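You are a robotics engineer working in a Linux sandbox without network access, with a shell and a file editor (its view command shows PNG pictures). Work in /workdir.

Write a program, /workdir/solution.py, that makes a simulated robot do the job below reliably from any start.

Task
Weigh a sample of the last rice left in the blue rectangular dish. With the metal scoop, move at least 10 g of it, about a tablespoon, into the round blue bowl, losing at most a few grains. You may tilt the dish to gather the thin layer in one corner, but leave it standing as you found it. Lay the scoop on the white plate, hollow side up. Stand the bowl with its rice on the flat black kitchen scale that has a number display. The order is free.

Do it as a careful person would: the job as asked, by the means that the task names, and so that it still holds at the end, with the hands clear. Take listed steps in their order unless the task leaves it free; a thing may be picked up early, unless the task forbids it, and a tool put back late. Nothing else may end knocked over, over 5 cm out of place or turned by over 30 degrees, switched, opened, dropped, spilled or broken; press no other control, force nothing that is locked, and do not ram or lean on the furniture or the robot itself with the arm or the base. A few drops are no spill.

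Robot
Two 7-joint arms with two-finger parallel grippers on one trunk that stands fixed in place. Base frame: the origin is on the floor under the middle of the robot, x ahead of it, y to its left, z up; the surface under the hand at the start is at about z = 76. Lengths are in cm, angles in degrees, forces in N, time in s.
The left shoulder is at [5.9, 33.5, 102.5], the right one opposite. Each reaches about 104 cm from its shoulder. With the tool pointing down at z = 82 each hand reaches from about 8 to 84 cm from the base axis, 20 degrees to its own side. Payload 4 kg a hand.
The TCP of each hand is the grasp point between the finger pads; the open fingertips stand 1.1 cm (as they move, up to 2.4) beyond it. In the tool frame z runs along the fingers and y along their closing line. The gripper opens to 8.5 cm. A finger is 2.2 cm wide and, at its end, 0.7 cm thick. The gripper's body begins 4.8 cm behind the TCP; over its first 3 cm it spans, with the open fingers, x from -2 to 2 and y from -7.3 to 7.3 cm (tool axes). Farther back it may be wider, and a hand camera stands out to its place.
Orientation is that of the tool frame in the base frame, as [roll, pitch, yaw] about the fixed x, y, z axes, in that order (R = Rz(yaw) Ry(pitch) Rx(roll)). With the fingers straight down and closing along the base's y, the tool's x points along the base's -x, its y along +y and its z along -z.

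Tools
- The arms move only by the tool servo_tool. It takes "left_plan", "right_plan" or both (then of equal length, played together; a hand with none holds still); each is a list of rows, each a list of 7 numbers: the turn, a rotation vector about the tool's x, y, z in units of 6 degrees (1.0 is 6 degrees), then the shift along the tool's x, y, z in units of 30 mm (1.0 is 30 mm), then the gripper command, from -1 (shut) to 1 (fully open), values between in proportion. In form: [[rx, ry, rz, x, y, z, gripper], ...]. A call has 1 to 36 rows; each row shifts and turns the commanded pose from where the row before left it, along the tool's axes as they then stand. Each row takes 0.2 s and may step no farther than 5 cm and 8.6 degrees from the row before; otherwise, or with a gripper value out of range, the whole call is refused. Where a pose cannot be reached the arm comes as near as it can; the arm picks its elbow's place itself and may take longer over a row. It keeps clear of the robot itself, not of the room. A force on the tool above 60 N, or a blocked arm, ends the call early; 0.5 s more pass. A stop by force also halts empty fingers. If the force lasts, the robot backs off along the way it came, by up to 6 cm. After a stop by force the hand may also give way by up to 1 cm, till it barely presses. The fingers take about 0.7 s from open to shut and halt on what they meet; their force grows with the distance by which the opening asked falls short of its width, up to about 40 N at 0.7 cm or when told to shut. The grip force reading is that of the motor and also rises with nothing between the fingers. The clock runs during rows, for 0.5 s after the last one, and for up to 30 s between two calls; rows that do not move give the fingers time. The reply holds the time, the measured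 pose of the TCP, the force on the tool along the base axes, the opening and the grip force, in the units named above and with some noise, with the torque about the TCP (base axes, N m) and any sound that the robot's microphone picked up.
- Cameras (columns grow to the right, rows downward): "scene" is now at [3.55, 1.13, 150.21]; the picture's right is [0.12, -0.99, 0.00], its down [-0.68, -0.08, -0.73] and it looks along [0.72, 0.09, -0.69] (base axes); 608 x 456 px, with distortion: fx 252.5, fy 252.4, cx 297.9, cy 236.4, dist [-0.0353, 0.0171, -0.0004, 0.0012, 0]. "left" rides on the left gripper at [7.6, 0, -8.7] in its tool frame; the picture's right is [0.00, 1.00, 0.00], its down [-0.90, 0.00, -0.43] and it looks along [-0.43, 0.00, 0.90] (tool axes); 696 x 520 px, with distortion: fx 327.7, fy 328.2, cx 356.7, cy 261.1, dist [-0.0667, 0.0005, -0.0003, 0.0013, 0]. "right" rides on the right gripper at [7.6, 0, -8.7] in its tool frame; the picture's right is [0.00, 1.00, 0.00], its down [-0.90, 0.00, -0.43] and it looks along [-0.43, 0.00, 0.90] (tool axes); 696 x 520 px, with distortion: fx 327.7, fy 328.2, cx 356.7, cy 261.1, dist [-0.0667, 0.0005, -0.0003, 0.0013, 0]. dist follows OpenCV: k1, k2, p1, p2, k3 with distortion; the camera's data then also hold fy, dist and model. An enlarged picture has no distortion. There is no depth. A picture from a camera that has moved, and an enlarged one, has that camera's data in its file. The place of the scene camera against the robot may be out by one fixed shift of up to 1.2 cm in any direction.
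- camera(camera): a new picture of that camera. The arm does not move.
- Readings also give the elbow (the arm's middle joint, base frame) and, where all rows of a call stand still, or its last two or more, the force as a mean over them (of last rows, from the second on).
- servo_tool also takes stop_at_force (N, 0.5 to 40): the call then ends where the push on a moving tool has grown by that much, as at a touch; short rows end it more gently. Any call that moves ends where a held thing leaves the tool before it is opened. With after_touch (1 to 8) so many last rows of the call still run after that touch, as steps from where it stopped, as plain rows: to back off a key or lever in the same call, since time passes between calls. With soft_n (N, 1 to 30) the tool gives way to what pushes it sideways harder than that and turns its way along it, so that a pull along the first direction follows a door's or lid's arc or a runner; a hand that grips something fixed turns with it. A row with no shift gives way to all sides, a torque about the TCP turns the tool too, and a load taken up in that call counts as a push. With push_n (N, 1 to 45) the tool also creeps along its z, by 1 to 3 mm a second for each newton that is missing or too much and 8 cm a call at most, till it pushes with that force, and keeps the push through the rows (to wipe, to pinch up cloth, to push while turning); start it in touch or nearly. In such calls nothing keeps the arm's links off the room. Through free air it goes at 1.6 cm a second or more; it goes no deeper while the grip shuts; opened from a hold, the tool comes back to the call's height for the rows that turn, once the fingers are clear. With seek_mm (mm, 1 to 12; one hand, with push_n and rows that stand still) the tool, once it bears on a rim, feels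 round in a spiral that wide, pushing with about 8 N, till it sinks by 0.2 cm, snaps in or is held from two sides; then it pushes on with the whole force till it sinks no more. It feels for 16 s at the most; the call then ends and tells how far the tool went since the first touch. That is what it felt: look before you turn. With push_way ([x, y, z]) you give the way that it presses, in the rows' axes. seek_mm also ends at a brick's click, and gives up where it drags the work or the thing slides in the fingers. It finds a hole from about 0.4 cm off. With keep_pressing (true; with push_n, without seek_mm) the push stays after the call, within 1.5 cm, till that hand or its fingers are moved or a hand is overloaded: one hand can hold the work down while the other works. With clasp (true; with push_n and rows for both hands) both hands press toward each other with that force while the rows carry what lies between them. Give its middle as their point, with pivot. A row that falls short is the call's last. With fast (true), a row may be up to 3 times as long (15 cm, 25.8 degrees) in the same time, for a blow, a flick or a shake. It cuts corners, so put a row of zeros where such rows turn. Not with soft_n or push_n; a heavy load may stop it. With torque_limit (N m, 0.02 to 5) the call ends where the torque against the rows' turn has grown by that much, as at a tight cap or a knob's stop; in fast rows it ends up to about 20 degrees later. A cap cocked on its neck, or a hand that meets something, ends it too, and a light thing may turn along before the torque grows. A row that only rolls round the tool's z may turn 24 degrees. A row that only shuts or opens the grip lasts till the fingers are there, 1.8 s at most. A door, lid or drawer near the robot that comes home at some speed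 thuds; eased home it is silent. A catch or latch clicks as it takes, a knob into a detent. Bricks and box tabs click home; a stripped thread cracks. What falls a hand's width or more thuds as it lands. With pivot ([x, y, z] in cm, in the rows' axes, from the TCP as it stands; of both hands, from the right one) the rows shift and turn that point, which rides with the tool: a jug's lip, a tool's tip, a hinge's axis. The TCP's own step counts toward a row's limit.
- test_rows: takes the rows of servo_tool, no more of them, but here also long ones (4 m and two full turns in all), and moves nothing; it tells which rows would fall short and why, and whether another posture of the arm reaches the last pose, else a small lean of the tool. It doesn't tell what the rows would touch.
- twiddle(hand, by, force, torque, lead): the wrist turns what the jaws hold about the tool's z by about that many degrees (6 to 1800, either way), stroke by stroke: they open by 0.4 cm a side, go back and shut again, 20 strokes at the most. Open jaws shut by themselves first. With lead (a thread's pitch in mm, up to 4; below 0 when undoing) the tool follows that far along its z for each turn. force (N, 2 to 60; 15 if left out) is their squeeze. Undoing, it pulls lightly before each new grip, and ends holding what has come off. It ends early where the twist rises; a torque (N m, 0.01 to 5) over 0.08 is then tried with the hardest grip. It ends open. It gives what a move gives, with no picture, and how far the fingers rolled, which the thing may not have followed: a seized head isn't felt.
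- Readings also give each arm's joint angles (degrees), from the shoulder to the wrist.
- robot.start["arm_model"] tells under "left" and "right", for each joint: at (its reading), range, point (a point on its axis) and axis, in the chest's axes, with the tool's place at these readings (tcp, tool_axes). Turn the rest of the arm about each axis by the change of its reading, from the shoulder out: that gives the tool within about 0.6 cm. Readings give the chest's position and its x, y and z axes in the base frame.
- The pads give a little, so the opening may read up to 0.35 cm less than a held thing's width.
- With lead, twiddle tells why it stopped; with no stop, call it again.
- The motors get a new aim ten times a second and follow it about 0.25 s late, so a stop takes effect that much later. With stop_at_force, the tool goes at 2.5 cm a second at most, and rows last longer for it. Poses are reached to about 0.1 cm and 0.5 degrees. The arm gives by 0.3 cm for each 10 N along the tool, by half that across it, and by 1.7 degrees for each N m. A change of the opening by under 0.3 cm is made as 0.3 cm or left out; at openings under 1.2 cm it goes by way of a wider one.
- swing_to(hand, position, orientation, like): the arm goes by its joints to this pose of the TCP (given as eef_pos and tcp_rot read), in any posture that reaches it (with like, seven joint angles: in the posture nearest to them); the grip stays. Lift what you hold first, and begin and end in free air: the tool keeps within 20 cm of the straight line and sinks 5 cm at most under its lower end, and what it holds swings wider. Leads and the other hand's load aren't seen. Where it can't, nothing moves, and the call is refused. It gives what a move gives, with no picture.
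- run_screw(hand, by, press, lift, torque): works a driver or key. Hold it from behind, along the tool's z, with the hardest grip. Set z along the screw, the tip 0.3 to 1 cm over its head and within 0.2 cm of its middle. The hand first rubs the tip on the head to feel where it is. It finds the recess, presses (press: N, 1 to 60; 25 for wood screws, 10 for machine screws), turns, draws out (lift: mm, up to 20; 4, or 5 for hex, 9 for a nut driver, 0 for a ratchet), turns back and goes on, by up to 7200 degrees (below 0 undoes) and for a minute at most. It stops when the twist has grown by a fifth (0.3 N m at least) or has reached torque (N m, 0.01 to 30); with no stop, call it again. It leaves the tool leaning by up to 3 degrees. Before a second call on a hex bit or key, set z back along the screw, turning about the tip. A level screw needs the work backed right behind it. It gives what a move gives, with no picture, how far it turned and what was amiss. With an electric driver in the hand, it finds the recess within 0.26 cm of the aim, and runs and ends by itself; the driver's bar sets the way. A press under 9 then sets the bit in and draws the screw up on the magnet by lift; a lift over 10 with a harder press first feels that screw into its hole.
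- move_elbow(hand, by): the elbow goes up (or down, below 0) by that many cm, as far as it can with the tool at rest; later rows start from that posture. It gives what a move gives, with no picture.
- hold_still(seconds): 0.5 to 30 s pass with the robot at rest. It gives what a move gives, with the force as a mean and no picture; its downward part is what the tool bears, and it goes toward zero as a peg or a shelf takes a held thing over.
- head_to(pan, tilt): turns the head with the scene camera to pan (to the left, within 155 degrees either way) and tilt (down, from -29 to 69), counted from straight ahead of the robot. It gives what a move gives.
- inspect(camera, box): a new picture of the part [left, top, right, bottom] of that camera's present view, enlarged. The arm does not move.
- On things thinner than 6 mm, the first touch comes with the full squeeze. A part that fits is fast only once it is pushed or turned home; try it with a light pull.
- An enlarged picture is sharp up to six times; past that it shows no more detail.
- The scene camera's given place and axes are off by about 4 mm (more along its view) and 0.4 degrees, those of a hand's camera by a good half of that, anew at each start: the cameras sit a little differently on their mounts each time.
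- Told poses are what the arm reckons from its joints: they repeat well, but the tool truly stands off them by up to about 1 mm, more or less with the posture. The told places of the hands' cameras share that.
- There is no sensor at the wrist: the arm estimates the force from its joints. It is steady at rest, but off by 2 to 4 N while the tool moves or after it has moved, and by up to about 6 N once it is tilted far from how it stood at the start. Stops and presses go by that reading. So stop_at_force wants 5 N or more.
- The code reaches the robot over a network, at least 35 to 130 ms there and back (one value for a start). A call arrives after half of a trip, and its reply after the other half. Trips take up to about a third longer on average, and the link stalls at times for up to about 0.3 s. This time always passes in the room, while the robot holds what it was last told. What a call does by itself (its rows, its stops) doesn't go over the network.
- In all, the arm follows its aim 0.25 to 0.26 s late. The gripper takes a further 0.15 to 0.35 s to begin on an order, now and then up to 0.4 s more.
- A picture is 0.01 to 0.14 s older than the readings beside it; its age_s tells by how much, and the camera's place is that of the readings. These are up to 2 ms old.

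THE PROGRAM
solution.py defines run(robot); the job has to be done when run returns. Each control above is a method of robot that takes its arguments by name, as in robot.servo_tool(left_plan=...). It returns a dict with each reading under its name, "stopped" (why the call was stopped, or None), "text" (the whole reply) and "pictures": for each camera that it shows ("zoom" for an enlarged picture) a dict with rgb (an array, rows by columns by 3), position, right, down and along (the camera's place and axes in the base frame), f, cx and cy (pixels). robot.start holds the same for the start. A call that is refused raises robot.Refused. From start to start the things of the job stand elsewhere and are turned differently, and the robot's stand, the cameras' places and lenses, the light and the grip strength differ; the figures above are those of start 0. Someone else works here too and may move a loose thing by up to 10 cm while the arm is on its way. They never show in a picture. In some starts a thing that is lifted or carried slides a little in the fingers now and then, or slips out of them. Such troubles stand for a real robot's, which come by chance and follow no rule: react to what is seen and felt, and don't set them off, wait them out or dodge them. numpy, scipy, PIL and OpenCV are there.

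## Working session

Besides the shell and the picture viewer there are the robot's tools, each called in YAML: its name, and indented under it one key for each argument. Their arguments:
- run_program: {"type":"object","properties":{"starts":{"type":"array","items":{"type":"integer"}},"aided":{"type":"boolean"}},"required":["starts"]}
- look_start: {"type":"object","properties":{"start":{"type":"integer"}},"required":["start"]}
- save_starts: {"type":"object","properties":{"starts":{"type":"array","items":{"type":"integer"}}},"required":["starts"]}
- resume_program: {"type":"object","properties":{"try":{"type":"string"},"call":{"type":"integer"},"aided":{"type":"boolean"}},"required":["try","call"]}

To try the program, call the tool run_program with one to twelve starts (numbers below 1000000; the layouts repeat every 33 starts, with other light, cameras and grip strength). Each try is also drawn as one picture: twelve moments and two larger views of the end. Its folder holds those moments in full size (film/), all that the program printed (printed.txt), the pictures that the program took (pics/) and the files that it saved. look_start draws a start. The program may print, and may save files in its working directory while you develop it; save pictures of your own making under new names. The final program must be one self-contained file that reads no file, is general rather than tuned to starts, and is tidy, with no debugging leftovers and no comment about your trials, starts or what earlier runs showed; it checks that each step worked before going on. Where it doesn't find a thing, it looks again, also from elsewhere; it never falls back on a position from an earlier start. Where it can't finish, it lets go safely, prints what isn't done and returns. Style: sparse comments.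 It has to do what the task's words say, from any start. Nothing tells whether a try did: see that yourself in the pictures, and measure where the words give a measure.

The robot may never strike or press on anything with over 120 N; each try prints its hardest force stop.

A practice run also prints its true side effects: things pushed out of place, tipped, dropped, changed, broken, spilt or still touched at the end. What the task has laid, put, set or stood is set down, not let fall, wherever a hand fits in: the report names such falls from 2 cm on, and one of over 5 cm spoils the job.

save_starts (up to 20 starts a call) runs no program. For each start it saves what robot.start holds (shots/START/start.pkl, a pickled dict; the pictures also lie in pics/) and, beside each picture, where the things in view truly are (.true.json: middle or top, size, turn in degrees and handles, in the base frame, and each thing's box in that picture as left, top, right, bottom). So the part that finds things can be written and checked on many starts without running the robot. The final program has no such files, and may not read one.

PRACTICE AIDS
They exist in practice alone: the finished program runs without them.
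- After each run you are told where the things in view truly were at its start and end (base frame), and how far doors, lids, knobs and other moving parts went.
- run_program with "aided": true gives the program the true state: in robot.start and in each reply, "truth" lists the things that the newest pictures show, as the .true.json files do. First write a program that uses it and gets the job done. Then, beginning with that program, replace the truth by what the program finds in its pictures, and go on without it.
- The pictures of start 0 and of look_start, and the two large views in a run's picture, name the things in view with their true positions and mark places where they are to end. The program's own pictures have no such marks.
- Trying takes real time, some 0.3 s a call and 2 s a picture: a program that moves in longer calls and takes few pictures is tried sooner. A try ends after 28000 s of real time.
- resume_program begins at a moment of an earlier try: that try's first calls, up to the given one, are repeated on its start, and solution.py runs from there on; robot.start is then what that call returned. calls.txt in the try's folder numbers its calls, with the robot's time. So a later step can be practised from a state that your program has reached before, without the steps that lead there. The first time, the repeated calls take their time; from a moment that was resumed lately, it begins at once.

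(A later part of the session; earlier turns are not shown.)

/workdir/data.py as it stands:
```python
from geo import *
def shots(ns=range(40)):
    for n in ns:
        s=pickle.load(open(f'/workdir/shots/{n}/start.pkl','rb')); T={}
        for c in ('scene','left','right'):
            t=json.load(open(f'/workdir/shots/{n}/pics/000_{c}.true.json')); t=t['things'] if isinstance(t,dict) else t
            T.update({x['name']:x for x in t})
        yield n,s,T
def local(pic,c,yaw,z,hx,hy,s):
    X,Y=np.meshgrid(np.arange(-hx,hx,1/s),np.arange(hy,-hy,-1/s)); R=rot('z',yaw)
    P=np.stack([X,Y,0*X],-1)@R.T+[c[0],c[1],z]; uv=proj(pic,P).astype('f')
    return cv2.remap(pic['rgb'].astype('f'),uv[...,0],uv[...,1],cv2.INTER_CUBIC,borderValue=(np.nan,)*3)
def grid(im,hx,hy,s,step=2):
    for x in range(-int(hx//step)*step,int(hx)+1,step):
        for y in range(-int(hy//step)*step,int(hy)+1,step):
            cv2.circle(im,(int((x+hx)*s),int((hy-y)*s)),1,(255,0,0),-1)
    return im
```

run_program:
  starts: [69,71,72,81,83,84,88,89,90,93,96,97]
  aided: true

```text
start 69: the program ran to its end; ended at 34 s after 20 calls; force stops 0; side effects: none; picture: runs/019_start69/film.png
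truly, at the start (base frame, cm): flour scoop middle [60.0, 22.0, 78.1], turned -180.0 degrees; oven dish middle [59.0, 2.0, 79.0], turned 90.0 degrees; cereal bowl middle [60.0, -23.0, 79.4], turned -87.0 degrees; side plate middle [58.9, 45.7, 77.0], turned -168.0 degrees; kitchen scale pan top [66.6, -46.0, 77.8], turned -90.0 degrees; slow cooker heat dial middle [76.1, 36.0, 81.2], turned to 210.0 degrees (shut 210.0, open 0.0); sandwich press switch middle [70.7, -23.0, 78.8], turned to -7.0 degrees (shut -7.0, open 7.0); kitchen scale tare button middle [56.2, -51.5, 77.9], slid to -0.0 (shut 0.0, open 0.2); kitchen scale middle [64.8, -46.0, 76.9], turned -90.0 degrees; slow cooker lid middle [89.1, 36.0, 96.5], turned -90.0 degrees; sandwich press plate middle [82.1, -12.0, 85.3], turned to -0.0 degrees (shut 0.0, open 100.0)
truly, at the end (base frame, cm): flour scoop middle [60.0, 22.0, 78.1], turned -180.0 degrees; oven dish middle [59.0, 2.0, 79.0], turned 90.0 degrees; cereal bowl middle [66.6, -46.1, 81.2], turned -85.0 degrees; side plate middle [58.9, 45.7, 77.0], turned -168.0 degrees; kitchen scale pan top [66.6, -46.0, 77.8], turned -90.0 degrees; slow cooker lid middle [89.1, 36.0, 96.5], turned -90.0 degrees; kitchen scale tare button middle [56.2, -51.5, 77.9], slid to -0.0 (shut 0.0, open 0.2); slow cooker heat dial middle [76.1, 36.0, 81.2], turned to 210.0 degrees (shut 210.0, open 0.0); kitchen scale middle [64.8, -46.0, 76.9], turned -90.0 degrees; slow cooker middle [89.1, 36.0, 85.0], turned -90.0 degrees; rice tub middle [84.8, -46.0, 82.0], turned -90.0 degrees; sandwich press switch middle [70.7, -23.0, 78.8], turned to -7.0 degrees (shut -7.0, open 7.0)
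truly, parts that move: slow cooker heat dial turns from 210 (shut) to 0 (open) degrees: 210 at the start, 210 to 210 on the way, 210 at the end; sandwich press switch turns from -7 (shut) to 7 (open) degrees: -7 at the start, -7 to -7 on the way, -7 at the end; kitchen scale tare button slides from 0 (shut) to 2 (open) mm: -0 at the start, -0 to -0 on the way, -0 at the end; sandwich press plate turns from 0 (shut) to 100 (open) degrees: -0 at the start, -0 to -0 on the way, -0 at the end
Setback: there is no room to turn the scoop round.
Setback: there is no room to turn the scoop round.
Setback: there is no room to turn the scoop round.
Setback: there is no room to turn the scoop round.
Setback: there is no room to turn the scoop round.
Not done: moving 10 g of rice into the bowl.
Setback: there is no room to turn the scoop round.
Setback: there is no room to turn the scoop round.
Setback: there is no room to turn the scoop round.
Setback: there is no room to turn the scoop round.
Not done: laying the scoop on the plate.

start 71: the program ran to its end; ended at 126 s after 73 calls; force stops 0; side effects: none; picture: runs/019_start71/film.png
truly, at the start (base frame, cm): flour scoop middle [63.8, 29.3, 78.1], turned 25.0 degrees; oven dish middle [59.0, 7.0, 79.0], turned 90.0 degrees; cereal bowl middle [61.8, -22.2, 79.4], turned -176.0 degrees; side plate middle [60.2, 56.0, 77.0], turned 50.0 degrees; kitchen scale pan top [66.6, -41.0, 77.8], turned -90.0 degrees; kitchen scale middle [64.8, -41.0, 76.9], turned -90.0 degrees; kitchen scale tare button middle [56.2, -46.5, 77.9], slid to -0.0 (shut 0.0, open 0.2); sandwich press plate middle [82.1, -7.0, 85.3], turned to -0.0 degrees (shut 0.0, open 100.0); slow cooker heat dial middle [76.1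, 41.0, 81.2], turned to 210.0 degrees (shut 210.0, open 0.0); sandwich press middle [84.4, -7.0, 79.4], turned -90.0 degrees; slow cooker lid middle [89.1, 41.0, 96.5], turned -90.0 degrees
truly, at the end (base frame, cm): flour scoop middle [57.8, 57.7, 78.8], turned 159.0 degrees; oven dish middle [59.0, 6.9, 79.0], turned 90.0 degrees; cereal bowl middle [66.7, -41.0, 81.2], turned -175.0 degrees; side plate middle [60.2, 56.1, 77.0], turned 49.0 degrees; kitchen scale pan top [66.6, -41.0, 77.8], turned -90.0 degrees; kitchen scale tare button middle [56.2, -46.5, 77.9], slid to -0.0 (shut 0.0, open 0.2); kitchen scale middle [64.8, -41.0, 76.9], turned -90.0 degrees; induction plate heat dial middle [66.7, 81.0, 79.7], turned to 210.0 degrees (shut 210.0, open 0.0); rice tub middle [84.8, -41.0, 82.0], turned -90.0 degrees; sandwich press switch middle [70.7, -18.0, 78.8], turned to -7.0 degrees (shut -7.0, open 7.0); slow cooker heat dial middle [76.1, 41.0, 81.2], turned to 210.0 degrees (shut 210.0, open 0.0)
truly, parts that move: kitchen scale tare button slides from 0 (shut) to 2 (open) mm: -0 at the start, -0 to -0 on the way, -0 at the end; sandwich press plate turns from 0 (shut) to 100 (open) degrees: -0 at the start, -0 to -0 on the way, -0 at the end; slow cooker heat dial turns from 210 (shut) to 0 (open) degrees: 210 at the start, 210 to 210 on the way, 210 at the end; sandwich press switch turns from -7 (shut) to 7 (open) degrees: -7 at the start, -7 to -7 on the way, -7 at the end; induction plate heat dial turns from 210 (shut) to 0 (open) degrees: 210 at the start, 210 to 210 on the way, 210 at the end

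start 72: the program ran to its end; ended at 110 s after 62 calls; force stops 0; side effects: none; picture: runs/019_start72/film.png
truly, at the start (base frame, cm): flour scoop middle [60.0, 27.0, 78.1], turned 180.0 degrees; oven dish middle [59.0, 7.0, 79.0], turned 90.0 degrees; cereal bowl middle [60.9, -23.0, 79.4], turned 84.0 degrees; side plate middle [64.5, 45.2, 77.0], turned -5.0 degrees; kitchen scale pan top [66.6, -41.0, 77.8], turned -90.0 degrees; sandwich press switch middle [70.7, -18.0, 78.8], turned to -7.0 degrees (shut -7.0, open 7.0); kitchen scale middle [64.8, -41.0, 76.9], turned -90.0 degrees; kitchen scale tare button middle [56.2, -46.5, 77.9], slid to -0.0 (shut 0.0, open 0.2); sandwich press plate middle [82.1, -7.0, 85.3], turned to -0.0 degrees (shut 0.0, open 100.0); sandwich press middle [84.4, -7.0, 79.4], turned -90.0 degrees; slow cooker lid middle [89.1, 41.0, 96.5], turned -90.0 degrees
truly, at the end (base frame, cm): flour scoop middle [62.5, 46.7, 78.9], turned 150.0 degrees; oven dish middle [59.0, 6.2, 79.0], turned 91.0 degrees; cereal bowl middle [66.5, -40.9, 81.2], turned 87.0 degrees; side plate middle [64.5, 45.2, 77.0], turned -5.0 degrees; kitchen scale pan top [66.6, -41.0, 77.8], turned -90.0 degrees; kitchen scale tare button middle [56.2, -46.5, 77.9], slid to -0.0 (shut 0.0, open 0.2); kitchen scale middle [64.8, -41.0, 76.9], turned -90.0 degrees; slow cooker heat dial middle [76.1, 41.0, 81.2], turned to 210.0 degrees (shut 210.0, open 0.0); rice tub middle [84.8, -41.0, 82.0], turned -90.0 degrees; slow cooker lid middle [89.1, 41.0, 96.5], turned -90.0 degrees; sandwich press switch middle [70.7, -18.0, 78.8], turned to -7.0 degrees (shut -7.0, open 7.0); induction plate heat dial middle [66.7,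 81.0, 79.7], turned to 210.0 degrees (shut 210.0, open 0.0)
truly, parts that move: sandwich press switch turns from -7 (shut) to 7 (open) degrees: -7 at the start, -7 to -7 on the way, -7 at the end; kitchen scale tare button slides from 0 (shut) to 2 (open) mm: -0 at the start, -0 to -0 on the way, -0 at the end; sandwich press plate turns from 0 (shut) to 100 (open) degrees: -0 at the start, -0 to -0 on the way, -0 at the end; slow cooker heat dial turns from 210 (shut) to 0 (open) degrees: 210 at the start, 210 to 210 on the way, 210 at the end; induction plate heat dial turns from 210 (shut) to 0 (open) degrees: 210 at the start, 210 to 210 on the way, 210 at the end

start 81: the program ran to its end; ended at 154 s after 81 calls; force stops 0; side effects: none; picture: runs/019_start81/film.png
truly, at the start (base frame, cm): flour scoop middle [64.2, 42.2, 78.1], turned -175.0 degrees; oven dish middle [59.0, 12.0, 79.0], turned 90.0 degrees; cereal bowl middle [60.5, -15.3, 79.4], turned -162.0 degrees; side plate middle [59.5, 66.4, 77.0], turned 79.0 degrees; kitchen scale pan top [66.6, -36.0, 77.8], turned -90.0 degrees; slow cooker heat dial middle [76.1, 46.0, 81.2], turned to 210.0 degrees (shut 210.0, open 0.0); slow cooker lid middle [89.1, 46.0, 96.5], turned -90.0 degrees; kitchen scale tare button middle [56.2, -41.5, 77.9], slid to -0.0 (shut 0.0, open 0.2); kitchen scale middle [64.8, -36.0, 76.9], turned -90.0 degrees; slow cooker middle [89.1, 46.0, 85.0], turned -90.0 degrees; sandwich press plate middle [82.1, -2.0, 85.3], turned to -0.0 degrees (shut 0.0, open 100.0)
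truly, at the end (base frame, cm): flour scoop middle [56.8, 67.2, 78.9], turned -180.0 degrees; oven dish middle [59.0, 12.0, 79.0], turned 90.0 degrees; cereal bowl middle [66.7, -36.0, 81.2], turned -160.0 degrees; side plate middle [59.5, 66.4, 77.0], turned 79.0 degrees; kitchen scale pan top [66.6, -36.0, 77.8], turned -90.0 degrees; kitchen scale tare button middle [56.2, -41.5, 77.9], slid to -0.0 (shut 0.0, open 0.2); kitchen scale middle [64.8, -36.0, 76.9], turned -90.0 degrees; rice tub middle [84.8, -36.0, 82.0], turned -90.0 degrees; induction plate heat dial middle [66.6, 86.1, 79.7], turned to 210.0 degrees (shut 210.0, open 0.0); sandwich press switch middle [70.7, -13.0, 78.8], turned to -7.0 degrees (shut -7.0, open 7.0)
truly, parts that move: slow cooker heat dial turns from 210 (shut) to 0 (open) degrees: 210 at the start, 210 to 210 on the way, 210 at the end; kitchen scale tare button slides from 0 (shut) to 2 (open) mm: -0 at the start, -0 to -0 on the way, -0 at the end; sandwich press plate turns from 0 (shut) to 100 (open) degrees: -0 at the start, -0 to -0 on the way, -0 at the end; sandwich press switch turns from -7 (shut) to 7 (open) degrees: -7 at the start, -7 to -7 on the way, -7 at the end; induction plate heat dial turns from 210 (shut) to 0 (open) degrees: 210 at the start, 210 to 210 on the way, 210 at the end

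start 83: the program ran to its end; ended at 33 s after 20 calls; force stops 0; side effects: none; picture: runs/019_start83/film.png
truly, at the start (base frame, cm): flour scoop middle [66.5, 24.2, 78.1], turned 175.0 degrees; oven dish middle [61.0, -1.2, 79.0], turned 95.0 degrees; cereal bowl middle [65.5, -26.5, 79.4], turned 173.0 degrees; side plate middle [66.2, 45.2, 77.0], turned -18.0 degrees; kitchen scale pan top [71.6, -46.0, 77.8], turned -90.0 degrees; sandwich press switch middle [75.7, -23.0, 78.8], turned to -7.0 degrees (shut -7.0, open 7.0); kitchen scale middle [69.8, -46.0, 76.9], turned -90.0 degrees; kitchen scale tare button middle [61.2, -51.5, 77.9], slid to -0.0 (shut 0.0, open 0.2); slow cooker heat dial middle [81.1, 36.0, 81.2], turned to 210.0 degrees (shut 210.0, open 0.0); sandwich press plate middle [87.1, -12.0, 85.3], turned to -0.0 degrees (shut 0.0, open 100.0); sandwich press middle [89.4, -12.0, 79.4], turned -90.0 degrees
truly, at the end (base frame, cm): flour scoop middle [66.5, 24.2, 78.1], turned 175.0 degrees; oven dish middle [61.0, -1.2, 79.0], turned 95.0 degrees; cereal bowl middle [72.0, -46.2, 81.2], turned 176.0 degrees; side plate middle [66.2, 45.2, 77.0], turned -18.0 degrees; kitchen scale pan top [71.7, -46.1, 77.8], turned -89.0 degrees; kitchen scale tare button middle [61.3, -51.7, 77.9], slid to -0.0 (shut 0.0, open 0.2); slow cooker heat dial middle [81.1, 36.0, 81.2], turned to 210.0 degrees (shut 210.0, open 0.0); kitchen scale middle [69.9, -46.1, 76.9], turned -89.0 degrees; slow cooker lid middle [94.1, 36.0, 96.5], turned -90.0 degrees; slow cooker middle [94.1, 36.0, 85.0], turned -90.0 degrees; rice tub middle [89.8, -46.0, 82.0], turned -90.0 degrees
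truly, parts that move: sandwich press switch turns from -7 (shut) to 7 (open) degrees: -7 at the start, -7 to -7 on the way, -7 at the end; kitchen scale tare button slides from 0 (shut) to 2 (open) mm: -0 at the start, -0 to -0 on the way, -0 at the end; slow cooker heat dial turns from 210 (shut) to 0 (open) degrees: 210 at the start, 210 to 210 on the way, 210 at the end; sandwich press plate turns from 0 (shut) to 100 (open) degrees: -0 at the start, -0 to -0 on the way, -0 at the end
Setback: there is no room to turn the scoop round.
Setback: there is no room to turn the scoop round.
Setback: there is no room to turn the scoop round.
Setback: there is no room to turn the scoop round.
Setback: there is no room to turn the scoop round.
Not done: moving 10 g of rice into the bowl.
Setback: there is no room to turn the scoop round.
Setback: there is no room to turn the scoop round.
Setback: there is no room to turn the scoop round.
Setback: there is no room to turn the scoop round.
Not done: laying the scoop on the plate.

start 84: the program ran to its end; ended at 190 s after 97 calls; force stops 0; side effects: none; picture: runs/019_start84/film.png
truly, at the start (base frame, cm): flour scoop middle [62.0, 33.5, 78.1], turned -13.0 degrees; oven dish middle [59.0, 12.0, 79.0], turned 90.0 degrees; cereal bowl middle [55.7, -14.2, 79.4], turned 17.0 degrees; side plate middle [58.1, 54.9, 77.0], turned 60.0 degrees; kitchen scale pan top [66.6, -36.0, 77.8], turned -90.0 degrees; sandwich press switch middle [70.7, -13.0, 78.8], turned to -7.0 degrees (shut -7.0, open 7.0); sandwich press plate middle [82.1, -2.0, 85.3], turned to -0.0 degrees (shut 0.0, open 100.0); kitchen scale middle [64.8, -36.0, 76.9], turned -90.0 degrees; kitchen scale tare button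 middle [56.2, -41.5, 77.9], slid to -0.0 (shut 0.0, open 0.2); sandwich press middle [84.4, -2.0, 79.4], turned -90.0 degrees; rice tub middle [84.8, -36.0, 82.0], turned -90.0 degrees
truly, at the end (base frame, cm): flour scoop middle [55.9, 56.2, 78.9], turned 160.0 degrees; oven dish middle [59.0, 12.0, 79.0], turned 90.0 degrees; cereal bowl middle [67.1, -36.0, 81.2], turned 16.0 degrees; side plate middle [58.1, 54.9, 77.0], turned 60.0 degrees; kitchen scale pan top [66.6, -36.0, 77.8], turned -90.0 degrees; kitchen scale tare button middle [56.2, -41.5, 77.9], slid to -0.0 (shut 0.0, open 0.2); kitchen scale middle [64.8, -36.0, 76.9], turned -90.0 degrees; rice tub middle [84.8, -36.0, 82.0], turned -90.0 degrees; slow cooker heat dial middle [76.1, 46.0, 81.2], turned to 210.0 degrees (shut 210.0, open 0.0); induction plate heat dial middle [66.7, 86.0, 79.7], turned to 210.0 degrees (shut 210.0, open 0.0)
truly, parts that move: sandwich press switch turns from -7 (shut) to 7 (open) degrees: -7 at the start, -7 to -7 on the way, -7 at the end; sandwich press plate turns from 0 (shut) to 100 (open) degrees: -0 at the start, -0 to -0 on the way, -0 at the end; kitchen scale tare button slides from 0 (shut) to 2 (open) mm: -0 at the start, -0 to -0 on the way, -0 at the end; slow cooker heat dial turns from 210 (shut) to 0 (open) degrees: 210 at the start, 210 to 210 on the way, 210 at the end; induction plate heat dial turns from 210 (shut) to 0 (open) degrees: 210 at the start, 210 to 210 on the way, 210 at the end
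Setback: a move was stopped (stopped in row 4 (left hand): the held thing left the tool; the commanded pose is now the measured one).
Setback: a move was stopped (stopped in row 5 (left hand): the held thing left the tool; the commanded pose is now the measured one).

start 88: the program ran to its end; ended at 143 s after 78 calls; force stops 0; side effects: none; picture: runs/019_start88/film.png
truly, at the start (base frame, cm): flour scoop middle [60.0, 32.0, 78.1], turned -180.0 degrees; oven dish middle [59.0, 12.0, 79.0], turned 90.0 degrees; cereal bowl middle [60.7, -12.9, 79.4], turned 14.0 degrees; side plate middle [63.8, 57.9, 77.0], turned 167.0 degrees; kitchen scale pan top [66.6, -36.0, 77.8], turned -90.0 degrees; kitchen scale middle [64.8, -36.0, 76.9], turned -90.0 degrees; kitchen scale tare button middle [56.2, -41.5, 77.9], slid to -0.0 (shut 0.0, open 0.2); sandwich press plate middle [82.1, -2.0, 85.3], turned to -0.0 degrees (shut 0.0, open 100.0); sandwich press middle [84.4, -2.0, 79.4], turned -90.0 degrees; slow cooker heat dial middle [76.1, 46.0, 81.2], turned to 210.0 degrees (shut 210.0, open 0.0); rice tub middle [84.8, -36.0, 82.0], turned -90.0 degrees
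truly, at the end (base frame, cm): flour scoop middle [60.8, 58.9, 78.8], turned 172.0 degrees; oven dish middle [59.0, 12.0, 79.0], turned 90.0 degrees; cereal bowl middle [66.8, -36.1, 81.2], turned 12.0 degrees; side plate middle [63.8, 57.9, 77.0], turned 167.0 degrees; kitchen scale pan top [66.6, -36.0, 77.8], turned -90.0 degrees; kitchen scale tare button middle [56.2, -41.5, 77.9], slid to -0.0 (shut 0.0, open 0.2); kitchen scale middle [64.8, -36.0, 76.9], turned -90.0 degrees; rice tub middle [84.8, -36.0, 82.0], turned -90.0 degrees; slow cooker heat dial middle [76.1, 46.0, 81.2], turned to 210.0 degrees (shut 210.0, open 0.0); induction plate heat dial middle [66.6, 86.1, 79.7], turned to 210.0 degrees (shut 210.0, open 0.0); sandwich press switch middle [70.7, -13.0, 78.8], turned to -7.0 degrees (shut -7.0, open 7.0)
truly, parts that move: kitchen scale tare button slides from 0 (shut) to 2 (open) mm: -0 at the start, -0 to -0 on the way, -0 at the end; sandwich press plate turns from 0 (shut) to 100 (open) degrees: -0 at the start, -0 to -0 on the way, -0 at the end; slow cooker heat dial turns from 210 (shut) to 0 (open) degrees: 210 at the start, 210 to 210 on the way, 210 at the end; sandwich press switch turns from -7 (shut) to 7 (open) degrees: -7 at the start, -7 to -7 on the way, -7 at the end; induction plate heat dial turns from 210 (shut) to 0 (open) degrees: 210 at the start, 210 to 210 on the way, 210 at the end

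start 89: the program ran to its end; ended at 33 s after 20 calls; force stops 0; side effects: none; picture: runs/019_start89/film.png
truly, at the start (base frame, cm): flour scoop middle [60.0, 22.0, 78.1], turned -180.0 degrees; oven dish middle [59.0, 2.0, 79.0], turned 90.0 degrees; cereal bowl middle [53.9, -23.3, 79.4], turned 1.0 degrees; side plate middle [65.1, 53.3, 77.0], turned -1.0 degrees; kitchen scale pan top [66.6, -46.0, 77.8], turned -90.0 degrees; sandwich press switch middle [70.7, -23.0, 78.8], turned to -7.0 degrees (shut -7.0, open 7.0); kitchen scale middle [64.8, -46.0, 76.9], turned -90.0 degrees; kitchen scale tare button middle [56.2, -51.5, 77.9], slid to -0.0 (shut 0.0, open 0.2); sandwich press plate middle [82.1, -12.0, 85.3], turned to -0.0 degrees (shut 0.0, open 100.0); slow cooker heat dial middle [76.1, 36.0, 81.2], turned to 210.0 degrees (shut 210.0, open 0.0); sandwich press middle [84.4, -12.0, 79.4], turned -90.0 degrees; slow cooker lid middle [89.1, 36.0, 96.5], turned -90.0 degrees
truly, at the end (base frame, cm): flour scoop middle [60.0, 22.0, 78.1], turned -180.0 degrees; oven dish middle [59.0, 2.0, 79.0], turned 90.0 degrees; cereal bowl middle [66.8, -46.1, 81.2], turned 1.0 degrees; side plate middle [65.1, 53.3, 77.0], turned -1.0 degrees; kitchen scale pan top [66.6, -46.0, 77.8], turned -90.0 degrees; slow cooker lid middle [89.1, 36.0, 96.5], turned -90.0 degrees; kitchen scale tare button middle [56.2, -51.5, 77.9], slid to -0.0 (shut 0.0, open 0.2); slow cooker heat dial middle [76.1, 36.0, 81.2], turned to 210.0 degrees (shut 210.0, open 0.0); kitchen scale middle [64.8, -46.0, 76.9], turned -90.0 degrees; slow cooker middle [89.1, 36.0, 85.0], turned -90.0 degrees; rice tub middle [84.8, -46.0, 82.0],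 turned -90.0 degrees; sandwich press switch middle [70.7, -23.0, 78.8], turned to -7.0 degrees (shut -7.0, open 7.0)
truly, parts that move: sandwich press switch turns from -7 (shut) to 7 (open) degrees: -7 at the start, -7 to -7 on the way, -7 at the end; kitchen scale tare button slides from 0 (shut) to 2 (open) mm: -0 at the start, -0 to -0 on the way, -0 at the end; sandwich press plate turns from 0 (shut) to 100 (open) degrees: -0 at the start, -0 to -0 on the way, -0 at the end; slow cooker heat dial turns from 210 (shut) to 0 (open) degrees: 210 at the start, 210 to 210 on the way, 210 at the end
Setback: there is no room to turn the scoop round.
Setback: there is no room to turn the scoop round.
Setback: there is no room to turn the scoop round.
Setback: there is no room to turn the scoop round.
Setback: there is no room to turn the scoop round.
Not done: moving 10 g of rice into the bowl.
Setback: there is no room to turn the scoop round.
Setback: there is no room to turn the scoop round.
Setback: there is no room to turn the scoop round.
Setback: there is no room to turn the scoop round.
Not done: laying the scoop on the plate.

start 90: the program ran to its end; ended at 141 s after 82 calls; force stops 0; side effects: none; picture: runs/019_start90/film.png
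truly, at the start (base frame, cm): flour scoop middle [56.8, 38.4, 78.1], turned 21.0 degrees; oven dish middle [59.0, 12.0, 79.0], turned 90.0 degrees; cereal bowl middle [56.2, -12.9, 79.4], turned -77.0 degrees; side plate middle [57.3, 61.8, 77.0], turned 52.0 degrees; kitchen scale pan top [66.6, -36.0, 77.8], turned -90.0 degrees; sandwich press switch middle [70.7, -13.0, 78.8], turned to -7.0 degrees (shut -7.0, open 7.0); kitchen scale middle [64.8, -36.0, 76.9], turned -90.0 degrees; kitchen scale tare button middle [56.2, -41.5, 77.9], slid to -0.0 (shut 0.0, open 0.2); sandwich press plate middle [82.1, -2.0, 85.3], turned to -0.0 degrees (shut 0.0, open 100.0); slow cooker heat dial middle [76.1, 46.0, 81.2], turned to 210.0 degrees (shut 210.0, open 0.0); sandwich press middle [84.4, -2.0, 79.4], turned -90.0 degrees; rice tub middle [84.8, -36.0, 82.0], turned -90.0 degrees
truly, at the end (base frame, cm): flour scoop middle [54.8, 62.4, 78.9], turned -180.0 degrees; oven dish middle [58.9, 11.5, 79.0], turned 91.0 degrees; cereal bowl middle [67.1, -36.0, 81.2], turned -79.0 degrees; side plate middle [57.3, 61.8, 77.0], turned 52.0 degrees; kitchen scale pan top [66.6, -36.0, 77.8], turned -90.0 degrees; kitchen scale tare button middle [56.2, -41.5, 77.9], slid to -0.0 (shut 0.0, open 0.2); kitchen scale middle [64.8, -36.0, 76.9], turned -90.0 degrees; rice tub middle [84.8, -36.0, 82.0], turned -90.0 degrees; induction plate heat dial middle [66.6, 86.1, 79.7], turned to 210.0 degrees (shut 210.0, open 0.0); sandwich press switch middle [70.7, -13.0, 78.8], turned to -7.0 degrees (shut -7.0, open 7.0)
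truly, parts that move: sandwich press switch turns from -7 (shut) to 7 (open) degrees: -7 at the start, -7 to -7 on the way, -7 at the end; kitchen scale tare button slides from 0 (shut) to 2 (open) mm: -0 at the start, -0 to -0 on the way, -0 at the end; sandwich press plate turns from 0 (shut) to 100 (open) degrees: -0 at the start, -0 to -0 on the way, -0 at the end; slow cooker heat dial turns from 210 (shut) to 0 (open) degrees: 210 at the start, 210 to 210 on the way, 210 at the end; induction plate heat dial turns from 210 (shut) to 0 (open) degrees: 210 at the start, 210 to 210 on the way, 210 at the end
Setback: a move was stopped (stopped in row 5 (left hand): the held thing left the tool; the commanded pose is now the measured one).

start 93: the program ran to its end; ended at 116 s after 62 calls; force stops 0; side effects: none; picture: runs/019_start93/film.png
truly, at the start (base frame, cm): flour scoop middle [65.0, 22.0, 78.1], turned -180.0 degrees; oven dish middle [64.0, 2.0, 79.0], turned 90.0 degrees; cereal bowl middle [65.1, -27.4, 79.4], turned -91.0 degrees; side plate middle [65.8, 44.8, 77.0], turned 128.0 degrees; kitchen scale pan top [71.6, -46.0, 77.8], turned -90.0 degrees; kitchen scale tare button middle [61.2, -51.5, 77.9], slid to -0.0 (shut 0.0, open 0.2); kitchen scale middle [69.8, -46.0, 76.9], turned -90.0 degrees; sandwich press switch middle [75.7, -23.0, 78.8], turned to -7.0 degrees (shut -7.0, open 7.0); slow cooker heat dial middle [81.1, 36.0, 81.2], turned to 210.0 degrees (shut 210.0, open 0.0); sandwich press plate middle [87.1, -12.0, 85.3], turned to -0.0 degrees (shut 0.0, open 100.0); rice tub middle [89.8, -46.0, 82.0], turned -90.0 degrees
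truly, at the end (base frame, cm): flour scoop middle [63.7, 46.5, 78.9], turned 158.0 degrees; oven dish middle [64.0, 2.0, 79.0], turned 90.0 degrees; cereal bowl middle [71.9, -45.9, 81.2], turned -90.0 degrees; side plate middle [65.8, 44.8, 77.0], turned 128.0 degrees; kitchen scale pan top [71.6, -46.0, 77.8], turned -90.0 degrees; kitchen scale tare button middle [61.2, -51.5, 77.9], slid to -0.0 (shut 0.0, open 0.2); kitchen scale middle [69.8, -46.0, 76.9], turned -90.0 degrees; slow cooker heat dial middle [81.1, 36.0, 81.2], turned to 210.0 degrees (shut 210.0, open 0.0); induction plate heat dial middle [71.6, 76.1, 79.7], turned to 210.0 degrees (shut 210.0, open 0.0); rice tub middle [89.8, -46.0, 82.0], turned -90.0 degrees
truly, parts that move: kitchen scale tare button slides from 0 (shut) to 2 (open) mm: -0 at the start, -0 to -0 on the way, -0 at the end; sandwich press switch turns from -7 (shut) to 7 (open) degrees: -7 at the start, -7 to -7 on the way, -7 at the end; slow cooker heat dial turns from 210 (shut) to 0 (open) degrees: 210 at the start, 210 to 210 on the way, 210 at the end; sandwich press plate turns from 0 (shut) to 100 (open) degrees: -0 at the start, -0 to -0 on the way, -0 at the end; induction plate heat dial turns from 210 (shut) to 0 (open) degrees: 210 at the start, 210 to 210 on the way, 210 at the end

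start 96: the program ran to its end; ended at 109 s after 62 calls; force stops 0; side effects: none; picture: runs/019_start96/film.png
truly, at the start (base frame, cm): flour scoop middle [65.8, 26.4, 78.1], turned 172.0 degrees; oven dish middle [64.0, 2.0, 79.0], turned 90.0 degrees; cereal bowl middle [62.9, -22.9, 79.4], turned 88.0 degrees; side plate middle [70.3, 46.1, 77.0], turned 177.0 degrees; kitchen scale pan top [71.6, -46.0, 77.8], turned -90.0 degrees; kitchen scale tare button middle [61.2, -51.5, 77.9], slid to -0.0 (shut 0.0, open 0.2); kitchen scale middle [69.8, -46.0, 76.9], turned -90.0 degrees; sandwich press switch middle [75.7, -23.0, 78.8], turned to -7.0 degrees (shut -7.0, open 7.0); sandwich press plate middle [87.1, -12.0, 85.3], turned to -0.0 degrees (shut 0.0, open 100.0); rice tub middle [89.8, -46.0, 82.0], turned -90.0 degrees; sandwich press middle [89.4, -12.0, 79.4], turned -90.0 degrees
truly, at the end (base frame, cm): flour scoop middle [67.8, 47.7, 78.9], turned 159.0 degrees; oven dish middle [64.0, 2.0, 79.0], turned 90.0 degrees; cereal bowl middle [71.9, -46.0, 81.2], turned 90.0 degrees; side plate middle [70.3, 46.2, 77.0], turned 176.0 degrees; kitchen scale pan top [71.6, -46.0, 77.8], turned -90.0 degrees; kitchen scale tare button middle [61.2, -51.5, 77.9], slid to -0.0 (shut 0.0, open 0.2); kitchen scale middle [69.8, -46.0, 76.9], turned -90.0 degrees; slow cooker heat dial middle [81.1, 36.0, 81.2], turned to 210.0 degrees (shut 210.0, open 0.0); induction plate heat dial middle [71.6, 76.1, 79.7], turned to 210.0 degrees (shut 210.0, open 0.0); rice tub middle [89.8, -46.0, 82.0], turned -90.0 degrees
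truly, parts that move: kitchen scale tare button slides from 0 (shut) to 2 (open) mm: -0 at the start, -0 to -0 on the way, -0 at the end; sandwich press switch turns from -7 (shut) to 7 (open) degrees: -7 at the start, -7 to -7 on the way, -7 at the end; sandwich press plate turns from 0 (shut) to 100 (open) degrees: -0 at the start, -0 to -0 on the way, -0 at the end; slow cooker heat dial turns from 210 (shut) to 0 (open) degrees: 210 at the start, 210 to 210 on the way, 210 at the end; induction plate heat dial turns from 210 (shut) to 0 (open) degrees: 210 at the start, 210 to 210 on the way, 210 at the end

start 97: the program ran to its end; ended at 33 s after 20 calls; force stops 0; side effects: none; picture: runs/019_start97/film.png
truly, at the start (base frame, cm): flour scoop middle [61.3, 36.1, 78.1], turned 56.0 degrees; oven dish middle [59.0, 7.0, 79.0], turned 90.0 degrees; cereal bowl middle [53.6, -16.3, 79.4], turned -168.0 degrees; side plate middle [57.8, 59.8, 77.0], turned -1.0 degrees; kitchen scale pan top [66.6, -41.0, 77.8], turned -90.0 degrees; sandwich press switch middle [70.7, -18.0, 78.8], turned to -7.0 degrees (shut -7.0, open 7.0); sandwich press plate middle [82.1, -7.0, 85.3], turned to -0.0 degrees (shut 0.0, open 100.0); kitchen scale middle [64.8, -41.0, 76.9], turned -90.0 degrees; slow cooker heat dial middle [76.1, 41.0, 81.2], turned to 210.0 degrees (shut 210.0, open 0.0); sandwich press middle [84.4, -7.0, 79.4], turned -90.0 degrees; kitchen scale tare button middle [56.2, -46.5, 77.9], slid to -0.0 (shut 0.0, open 0.2); slow cooker lid middle [89.1, 41.0, 96.5], turned -90.0 degrees
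truly, at the end (base frame, cm): flour scoop middle [61.3, 36.1, 78.1], turned 56.0 degrees; oven dish middle [59.0, 7.0, 79.0], turned 90.0 degrees; cereal bowl middle [66.8, -41.2, 81.2], turned -168.0 degrees; side plate middle [57.8, 59.8, 77.0], turned -1.0 degrees; kitchen scale pan top [66.6, -41.0, 77.8], turned -90.0 degrees; kitchen scale tare button middle [56.2, -46.5, 77.9], slid to -0.0 (shut 0.0, open 0.2); slow cooker lid middle [89.1, 41.0, 96.5], turned -90.0 degrees; slow cooker heat dial middle [76.1, 41.0, 81.2], turned to 210.0 degrees (shut 210.0, open 0.0); kitchen scale middle [64.8, -41.0, 76.9], turned -90.0 degrees; rice tub middle [84.8, -41.0, 82.0], turned -90.0 degrees; slow cooker middle [89.1, 41.0, 85.0], turned -90.0 degrees; sandwich press switch middle [70.7, -18.0, 78.8], turned to -7.0 degrees (shut -7.0, open 7.0)
truly, parts that move: sandwich press switch turns from -7 (shut) to 7 (open) degrees: -7 at the start, -7 to -7 on the way, -7 at the end; sandwich press plate turns from 0 (shut) to 100 (open) degrees: -0 at the start, -0 to -0 on the way, -0 at the end; slow cooker heat dial turns from 210 (shut) to 0 (open) degrees: 210 at the start, 210 to 210 on the way, 210 at the end; kitchen scale tare button slides from 0 (shut) to 2 (open) mm: -0 at the start, -0 to -0 on the way, -0 at the end
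Setback: there is no room to turn the scoop round.
Setback: there is no room to turn the scoop round.
Setback: there is no room to turn the scoop round.
Setback: there is no room to turn the scoop round.
Setback: there is no room to turn the scoop round.
Not done: moving 10 g of rice into the bowl.
Setback: there is no room to turn the scoop round.
Setback: there is no room to turn the scoop round.
Setback: there is no room to turn the scoop round.
Setback: there is no room to turn the scoop round.
Not done: laying the scoop on the plate.
```

```bash
cd /workdir; for s in 69 83 89 97; do echo == $s; head -20 runs/019_start$s/log.txt | cut -c1-200; done
```

```text
== 69
#1 t=2.3 swing_to left [-3.2, 32.2, -3.8, 49.7, 0.1, 95.7, 170.6]
#2 t=6.5 swing_to right [7.1, 31.1, -3.0, 51.7, -0.5, 93.6, 170.6]
#3 survey {'camera': 'left'}
#4 survey {'camera': 'right'}
    find dish 0.94 seen 1.00 [58.98  1.75] 90 ('err', array([-0.02, -0.25]), 90.0, 0)
    spot dish True [58.98  1.75]
    find scale 1.00 seen 1.00 [ 64.5  -46.47] -0 ('err', array([-0.3 , -0.47]), -90.0, 0)
    spot scale True [ 64.5  -46.47]
    find bowl 0.95 seen 1.00 [ 59.75 -23.25] 0 ('err', array([-0.25, -0.25]), -87.0, 0)
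    spot bowl True [ 59.75 -23.25]
    find scoop 0.90 seen 1.00 [84.36 -2.06] -174 ('err', array([ 24.36, -24.06]), -180.0, 0)
    spot scoop True [86.55 -1.39]
    find plate 0.95 seen 1.00 [58.68 45.29] 0 ('err', array([-0.22, -0.41]), -168.0, 0)
    spot plate True [58.68 45.29]
    find sandwich press handle 0.73 seen 1.00 [ 65.98 -12.05] -0 
    spot sandwich press handle True [ 65.98 -12.05]
Setback: there is no room to turn the scoop round.
Setback: there is no room to turn the scoop round.
Setback: there is no room to turn the scoop round.
Setback: there is no room to turn the scoop round.
== 83
#1 t=2.5 swing_to left [-3.1, 32.4, -3.5, 49.4, -0.1, 96.2, 170.3]
#2 t=5.8 swing_to right [7.1, 31.3, -3.6, 51.3, 0.1, 94.0, 170.2]
#3 survey {'camera': 'left'}
#4 survey {'camera': 'right'}
    find dish 0.93 seen 0.82 [61.01 -1.52] 96 ('err', array([ 0.01, -0.32]), 95.0, 0)
    spot dish True [61.01 -1.52]
    find scale 0.93 seen 0.95 [ 70.04 -45.81] 1 ('err', array([0.24, 0.19]), -90.0, 0)
    spot scale True [ 70.04 -45.81]
    find bowl 1.00 seen 1.00 [ 65.72 -26.49] 0 ('err', array([0.22, 0.01]), 173.0, 0)
    spot bowl True [ 65.72 -26.49]
    find scoop 0.74 seen 1.00 [76.92 -9.2 ] -92 ('err', array([ 10.42, -33.4 ]), 175.0, 0)
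    spot scoop True [76.54 -6.94]
    find plate 0.93 seen 1.00 [65.93 44.94] 0 ('err', array([-0.27, -0.26]), -18.0, 0)
    spot plate True [65.93 44.94]
    find sandwich press handle 0.93 seen 1.00 [ 71.35 -11.75] 0 
    spot sandwich press handle True [ 71.35 -11.75]
Setback: there is no room to turn the scoop round.
Setback: there is no room to turn the scoop round.
Setback: there is no room to turn the scoop round.
Setback: there is no room to turn the scoop round.
== 89
#1 t=2.3 swing_to left [-3.1, 32.3, -3.7, 49.9, 0.1, 95.8, 170.3]
#2 t=5.6 swing_to right [7.0, 31.0, -3.5, 51.9, -0.2, 93.4, 170.4]
#3 survey {'camera': 'left'}
#4 survey {'camera': 'right'}
    find dish 0.92 seen 1.00 [59.19  2.05] 91 ('err', array([0.19, 0.05]), 90.0, 0)
    spot dish True [59.19  2.05]
    find scale 1.00 seen 1.00 [ 64.91 -46.08] -0 ('err', array([ 0.11, -0.08]), -90.0, 0)
    spot scale True [ 64.91 -46.08]
    find bowl 0.99 seen 1.00 [ 54.04 -23.27] 0 ('err', array([0.14, 0.03]), 1.0, 0)
    spot bowl True [ 54.04 -23.27]
    find scoop 0.85 seen 1.00 [84.3  -2.14] -175 ('err', array([ 24.3 , -24.14]), -180.0, 0)
    spot scoop True [86.5  -1.49]
    find plate 0.89 seen 1.00 [65.06 52.69] 0 ('err', array([-0.04, -0.61]), -1.0, 0)
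    spot plate True [65.06 52.69]
    find sandwich press handle 0.91 seen 1.00 [ 66.29 -11.76] -0 
    spot sandwich press handle True [ 66.29 -11.76]
Setback: there is no room to turn the scoop round.
Setback: there is no room to turn the scoop round.
Setback: there is no room to turn the scoop round.
Setback: there is no room to turn the scoop round.
== 97
#1 t=2.9 swing_to left [-3.0, 32.4, -3.4, 49.6, -0.2, 96.0, 170.4]
#2 t=5.2 swing_to right [7.0, 31.3, -3.2, 51.2, -0.5, 94.1, 171.0]
#3 survey {'camera': 'left'}
#4 survey {'camera': 'right'}
    find dish 0.94 seen 1.00 [58.82  6.97] 91 ('err', array([-0.18, -0.03]), 90.0, 0)
    spot dish True [58.82  6.97]
    find scale 1.00 seen 1.00 [ 64.51 -41.18] 0 ('err', array([-0.29, -0.18]), -90.0, 0)
    spot scale True [ 64.51 -41.18]
    find bowl 0.95 seen 1.00 [ 53.26 -16.37] 0 ('err', array([-0.34, -0.07]), -168.0, 0)
    spot bowl True [ 53.26 -16.37]
    find scoop 0.78 seen 0.71 [ 72.4  -13.39] -88 ('err', array([ 11.1 , -49.49]), 56.0, 0)
    spot scoop True [ 71.87 -11.16]
    find plate 0.80 seen 0.89 [57.63 59.7 ] 0 ('err', array([-0.17, -0.1 ]), -1.0, 0)
    spot plate True [57.63 59.7 ]
    find sandwich press handle 0.77 seen 1.00 [65.84 -6.76] 0 
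    spot sandwich press handle True [65.84 -6.76]
Setback: there is no room to turn the scoop round.
Setback: there is no room to turn the scoop round.
Setback: there is no room to turn the scoop round.
Setback: there is no room to turn the scoop round.
```

```bash
cd /workdir && cat treg.py | head -60; cat tsee.py | head -60; cat thand.py | head -70
```

```text
from tsee import *
import glob,re,os
np.set_printoptions(precision=1,suppress=True,linewidth=200)
def campose(p):
    T=np.eye(4); T[:3,:3]=np.c_[p['right'],p['down'],p['along']]; T[:3,3]=p['position']; return T
def views(run,hand=None):
    d=glob.glob('/workdir/runs/%s_*'%run)[0]; st=pickle.load(open(d+'/start.pkl','rb')) if os.path.exists(d+'/start.pkl') else None
    st=st or pickle.load(open('/workdir/shots/%s/start.pkl'%d.split('start')[-1],'rb'))
    last=st; who={int(m[1]):m[2] for m in re.finditer(r'^#(\d+) (\S+) \{',open(d+'/printed.txt').read(),re.M)}
    for f in sorted(glob.glob(d+'/[cs][0-9][0-9][0-9].pkl'),key=lambda f:f[-7:]):
        r=pickle.load(open(f,'rb'))
        if 'left_opening' in r: last=r
        if not r.get('pictures'): continue
        h=list(r['pictures'])[0]
        if h not in('left','right') or hand and h!=hand: continue
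        p=r['pictures'][h]; v=View(p); v.tool=campose(p)@inv(inv(rpose(st,h))@campose(st['pictures'][h])); v.op=last[h+'_opening']; hide_fingers(v,v.tool,v.op)
        v.n=int(f[-7:-4]); v.who=who.get(v.n,''); v.hand=h; v.T=truth(r) if r.get('truth') else {}
        yield v
def held_err(f,T):
    t=T.get('flour scoop')
    if not t: return np.zeros(6)
    c=apply(f.pose@inv(SCOOP.rest),[[2.25,0.45,2.07],[-4.35,0.4,2.5]]); return np.r_[c[0]-t['centre'],c[1]-t['handles'][0]]
from data import shots, tile, save, cv2, np, pickle, load, truth, pose as rpose
import time,sys
exec(''.join(open(f'/workdir/p_{n}.py').read() for n in ('head','things','see')))
def overlay(view,fits,s=1):
    im=(view.rgb*(0.6+0.4*view.free[...,None])).astype('uint8'); im[...,1]=np.where(view.free<1,np.minimum(im[...,1].astype(int)+40,255),im[...,1])
    im=cv2.resize(im,None,fx=s,fy=s,interpolation=cv2.INTER_CUBIC)
    for th,f in fits:
        for c,_ in th.curves(apply(inv(f.pose),view.eye)):
            uv=(view.project(apply(f.pose,c))+.5)*s-.5
            for p in uv: cv2.circle(im,(int(np.clip(p[0],-99,9999)*16),int(np.clip(p[1],-99,9999)*16)),16,(255,0,0),-1,cv2.LINE_AA,4)
    return im
def true_pose(th,T):
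    k={'dish':'oven dish','bowl':'cereal bowl','plate':'side plate','scale':'kitchen scale','scoop':'flour scoop','sandwich press handle':'sandwich press plate'}[th.name]
    if k not in T: return None
    t=T[k]; c=t['centre']
    if th is BAR: return standing(*t['handles'][0][:2])
    if th is SCOOP: return standing(c[0],c[1],t['yaw']+180)@shift(-2.25,-0.45,0)@SCOOP.rest
    return standing(c[0],c[1],t['yaw']+(90 if th is SCALE else 0))
def err(th,f,P):
    if P is None: return np.array([np.nan]*3)
    a=wrap(yaw_of(f.pose)-yaw_of(P)); a=0 if len(th.yaws)==1 else wrap(2*a)/2 if th is DISH else a
    return np.r_[f.pose[:2,3]-P[:2,3],a]
if __name__=='__main__':
    ims=[]; tt={}
    for n,s,T in shots():
        out='%2d'%n
        for h,things in (('left',(PLATE,SCOOP)),('right',(DISH,BOWL,SCALE,BAR))):
            v=View(s['pictures'][h]); hide_fingers(v,rpose(s,h),8.5); fits=[]
            for th in things:
                t0=time.process_time(); f=find(v,th,(46,0 if h=='left' else -62),(80,75 if h=='left' else 22)); tt[th.name]=time.process_time()-t0; fits.append((th,f))
                e=err(th,f,true_pose(th,T)); out+=' | %s %.2f %.2f %5.1f %5.1f %4.0f%s'%(th.name[:3],f.score,f.seen,*e,'*' if norm(e[:2])>1.2 or abs(e[2])>5 else ' ')
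            if n in eval(sys.argv[1]): ims.append(overlay(v,fits))
        print(out)
    print(tt); save('/workdir/v/a.png',tile(ims,3))
from tsee import *
import glob
S0=pickle.load(open('/workdir/shots/0/start.pkl','rb'))
def campose(p):
    T=np.eye(4); T[:3,:3]=np.c_[p['right'],p['down'],p['along']]; T[:3,3]=p['position']; return T
MOUNT=inv(rpose(S0,'left'))@campose(S0['pictures']['left'])
from lib0 import G,mk,rot
R0=G(180,52); gp=np.array([57.75-2.4,22-0.05,78.12]); tcp=gp-R0[:,2]*0.8
TS=mk(rot('x',-10),[57.75,22-0.45,76.03]); TG=mk(R0,tcp); GRIP=inv(TG)@TS
if __name__=='__main__':
  ims=[]
  for f in [f'runs/005_start{n}/{k}.pkl' for n in (7,8,11) for k in ('shut','lifted','above','in','pushed','raised','over','poured')]+[f'runs/008_start7/{k}.pkl' for k in 'abcdefg']:
    try: r=pickle.load(open(f,'rb'))
    except FileNotFoundError: continue
    p=r['pictures']['left']; v=View(p); tool=campose(p)@inv(MOUNT); hide_fingers(v,tool,2.0)
    t0=time.process_time(); fit=fit_held_scoop(v,tool@GRIP); dt=time.process_time()-t0
    D=inv(tool@GRIP@PINCH)@fit.pose@PINCH; t=truth(r).get('flour scoop')
    c=apply(fit.pose@inv(SCOOP.rest),[[2.25,0.45,2.07],[-4.35,0.4,2.5]])
    print('%-28s %.2f %.2f'%(f[5:],fit.score,fit.seen),np.round(D[:3,3],2),np.round(Rotation.from_matrix(D[:3,:3]).as_rotvec(degrees=True),1),'err',np.round(c[0]-t['centre'],1) if t else '',np.round(c[1]-t['handles'][0],1) if t else '','%.2fs'%dt)
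    ims.append(overlay(v,[(SCOOP,fit)])[20:470,200:510])
  save('v/a.png',tile(ims,7))
```

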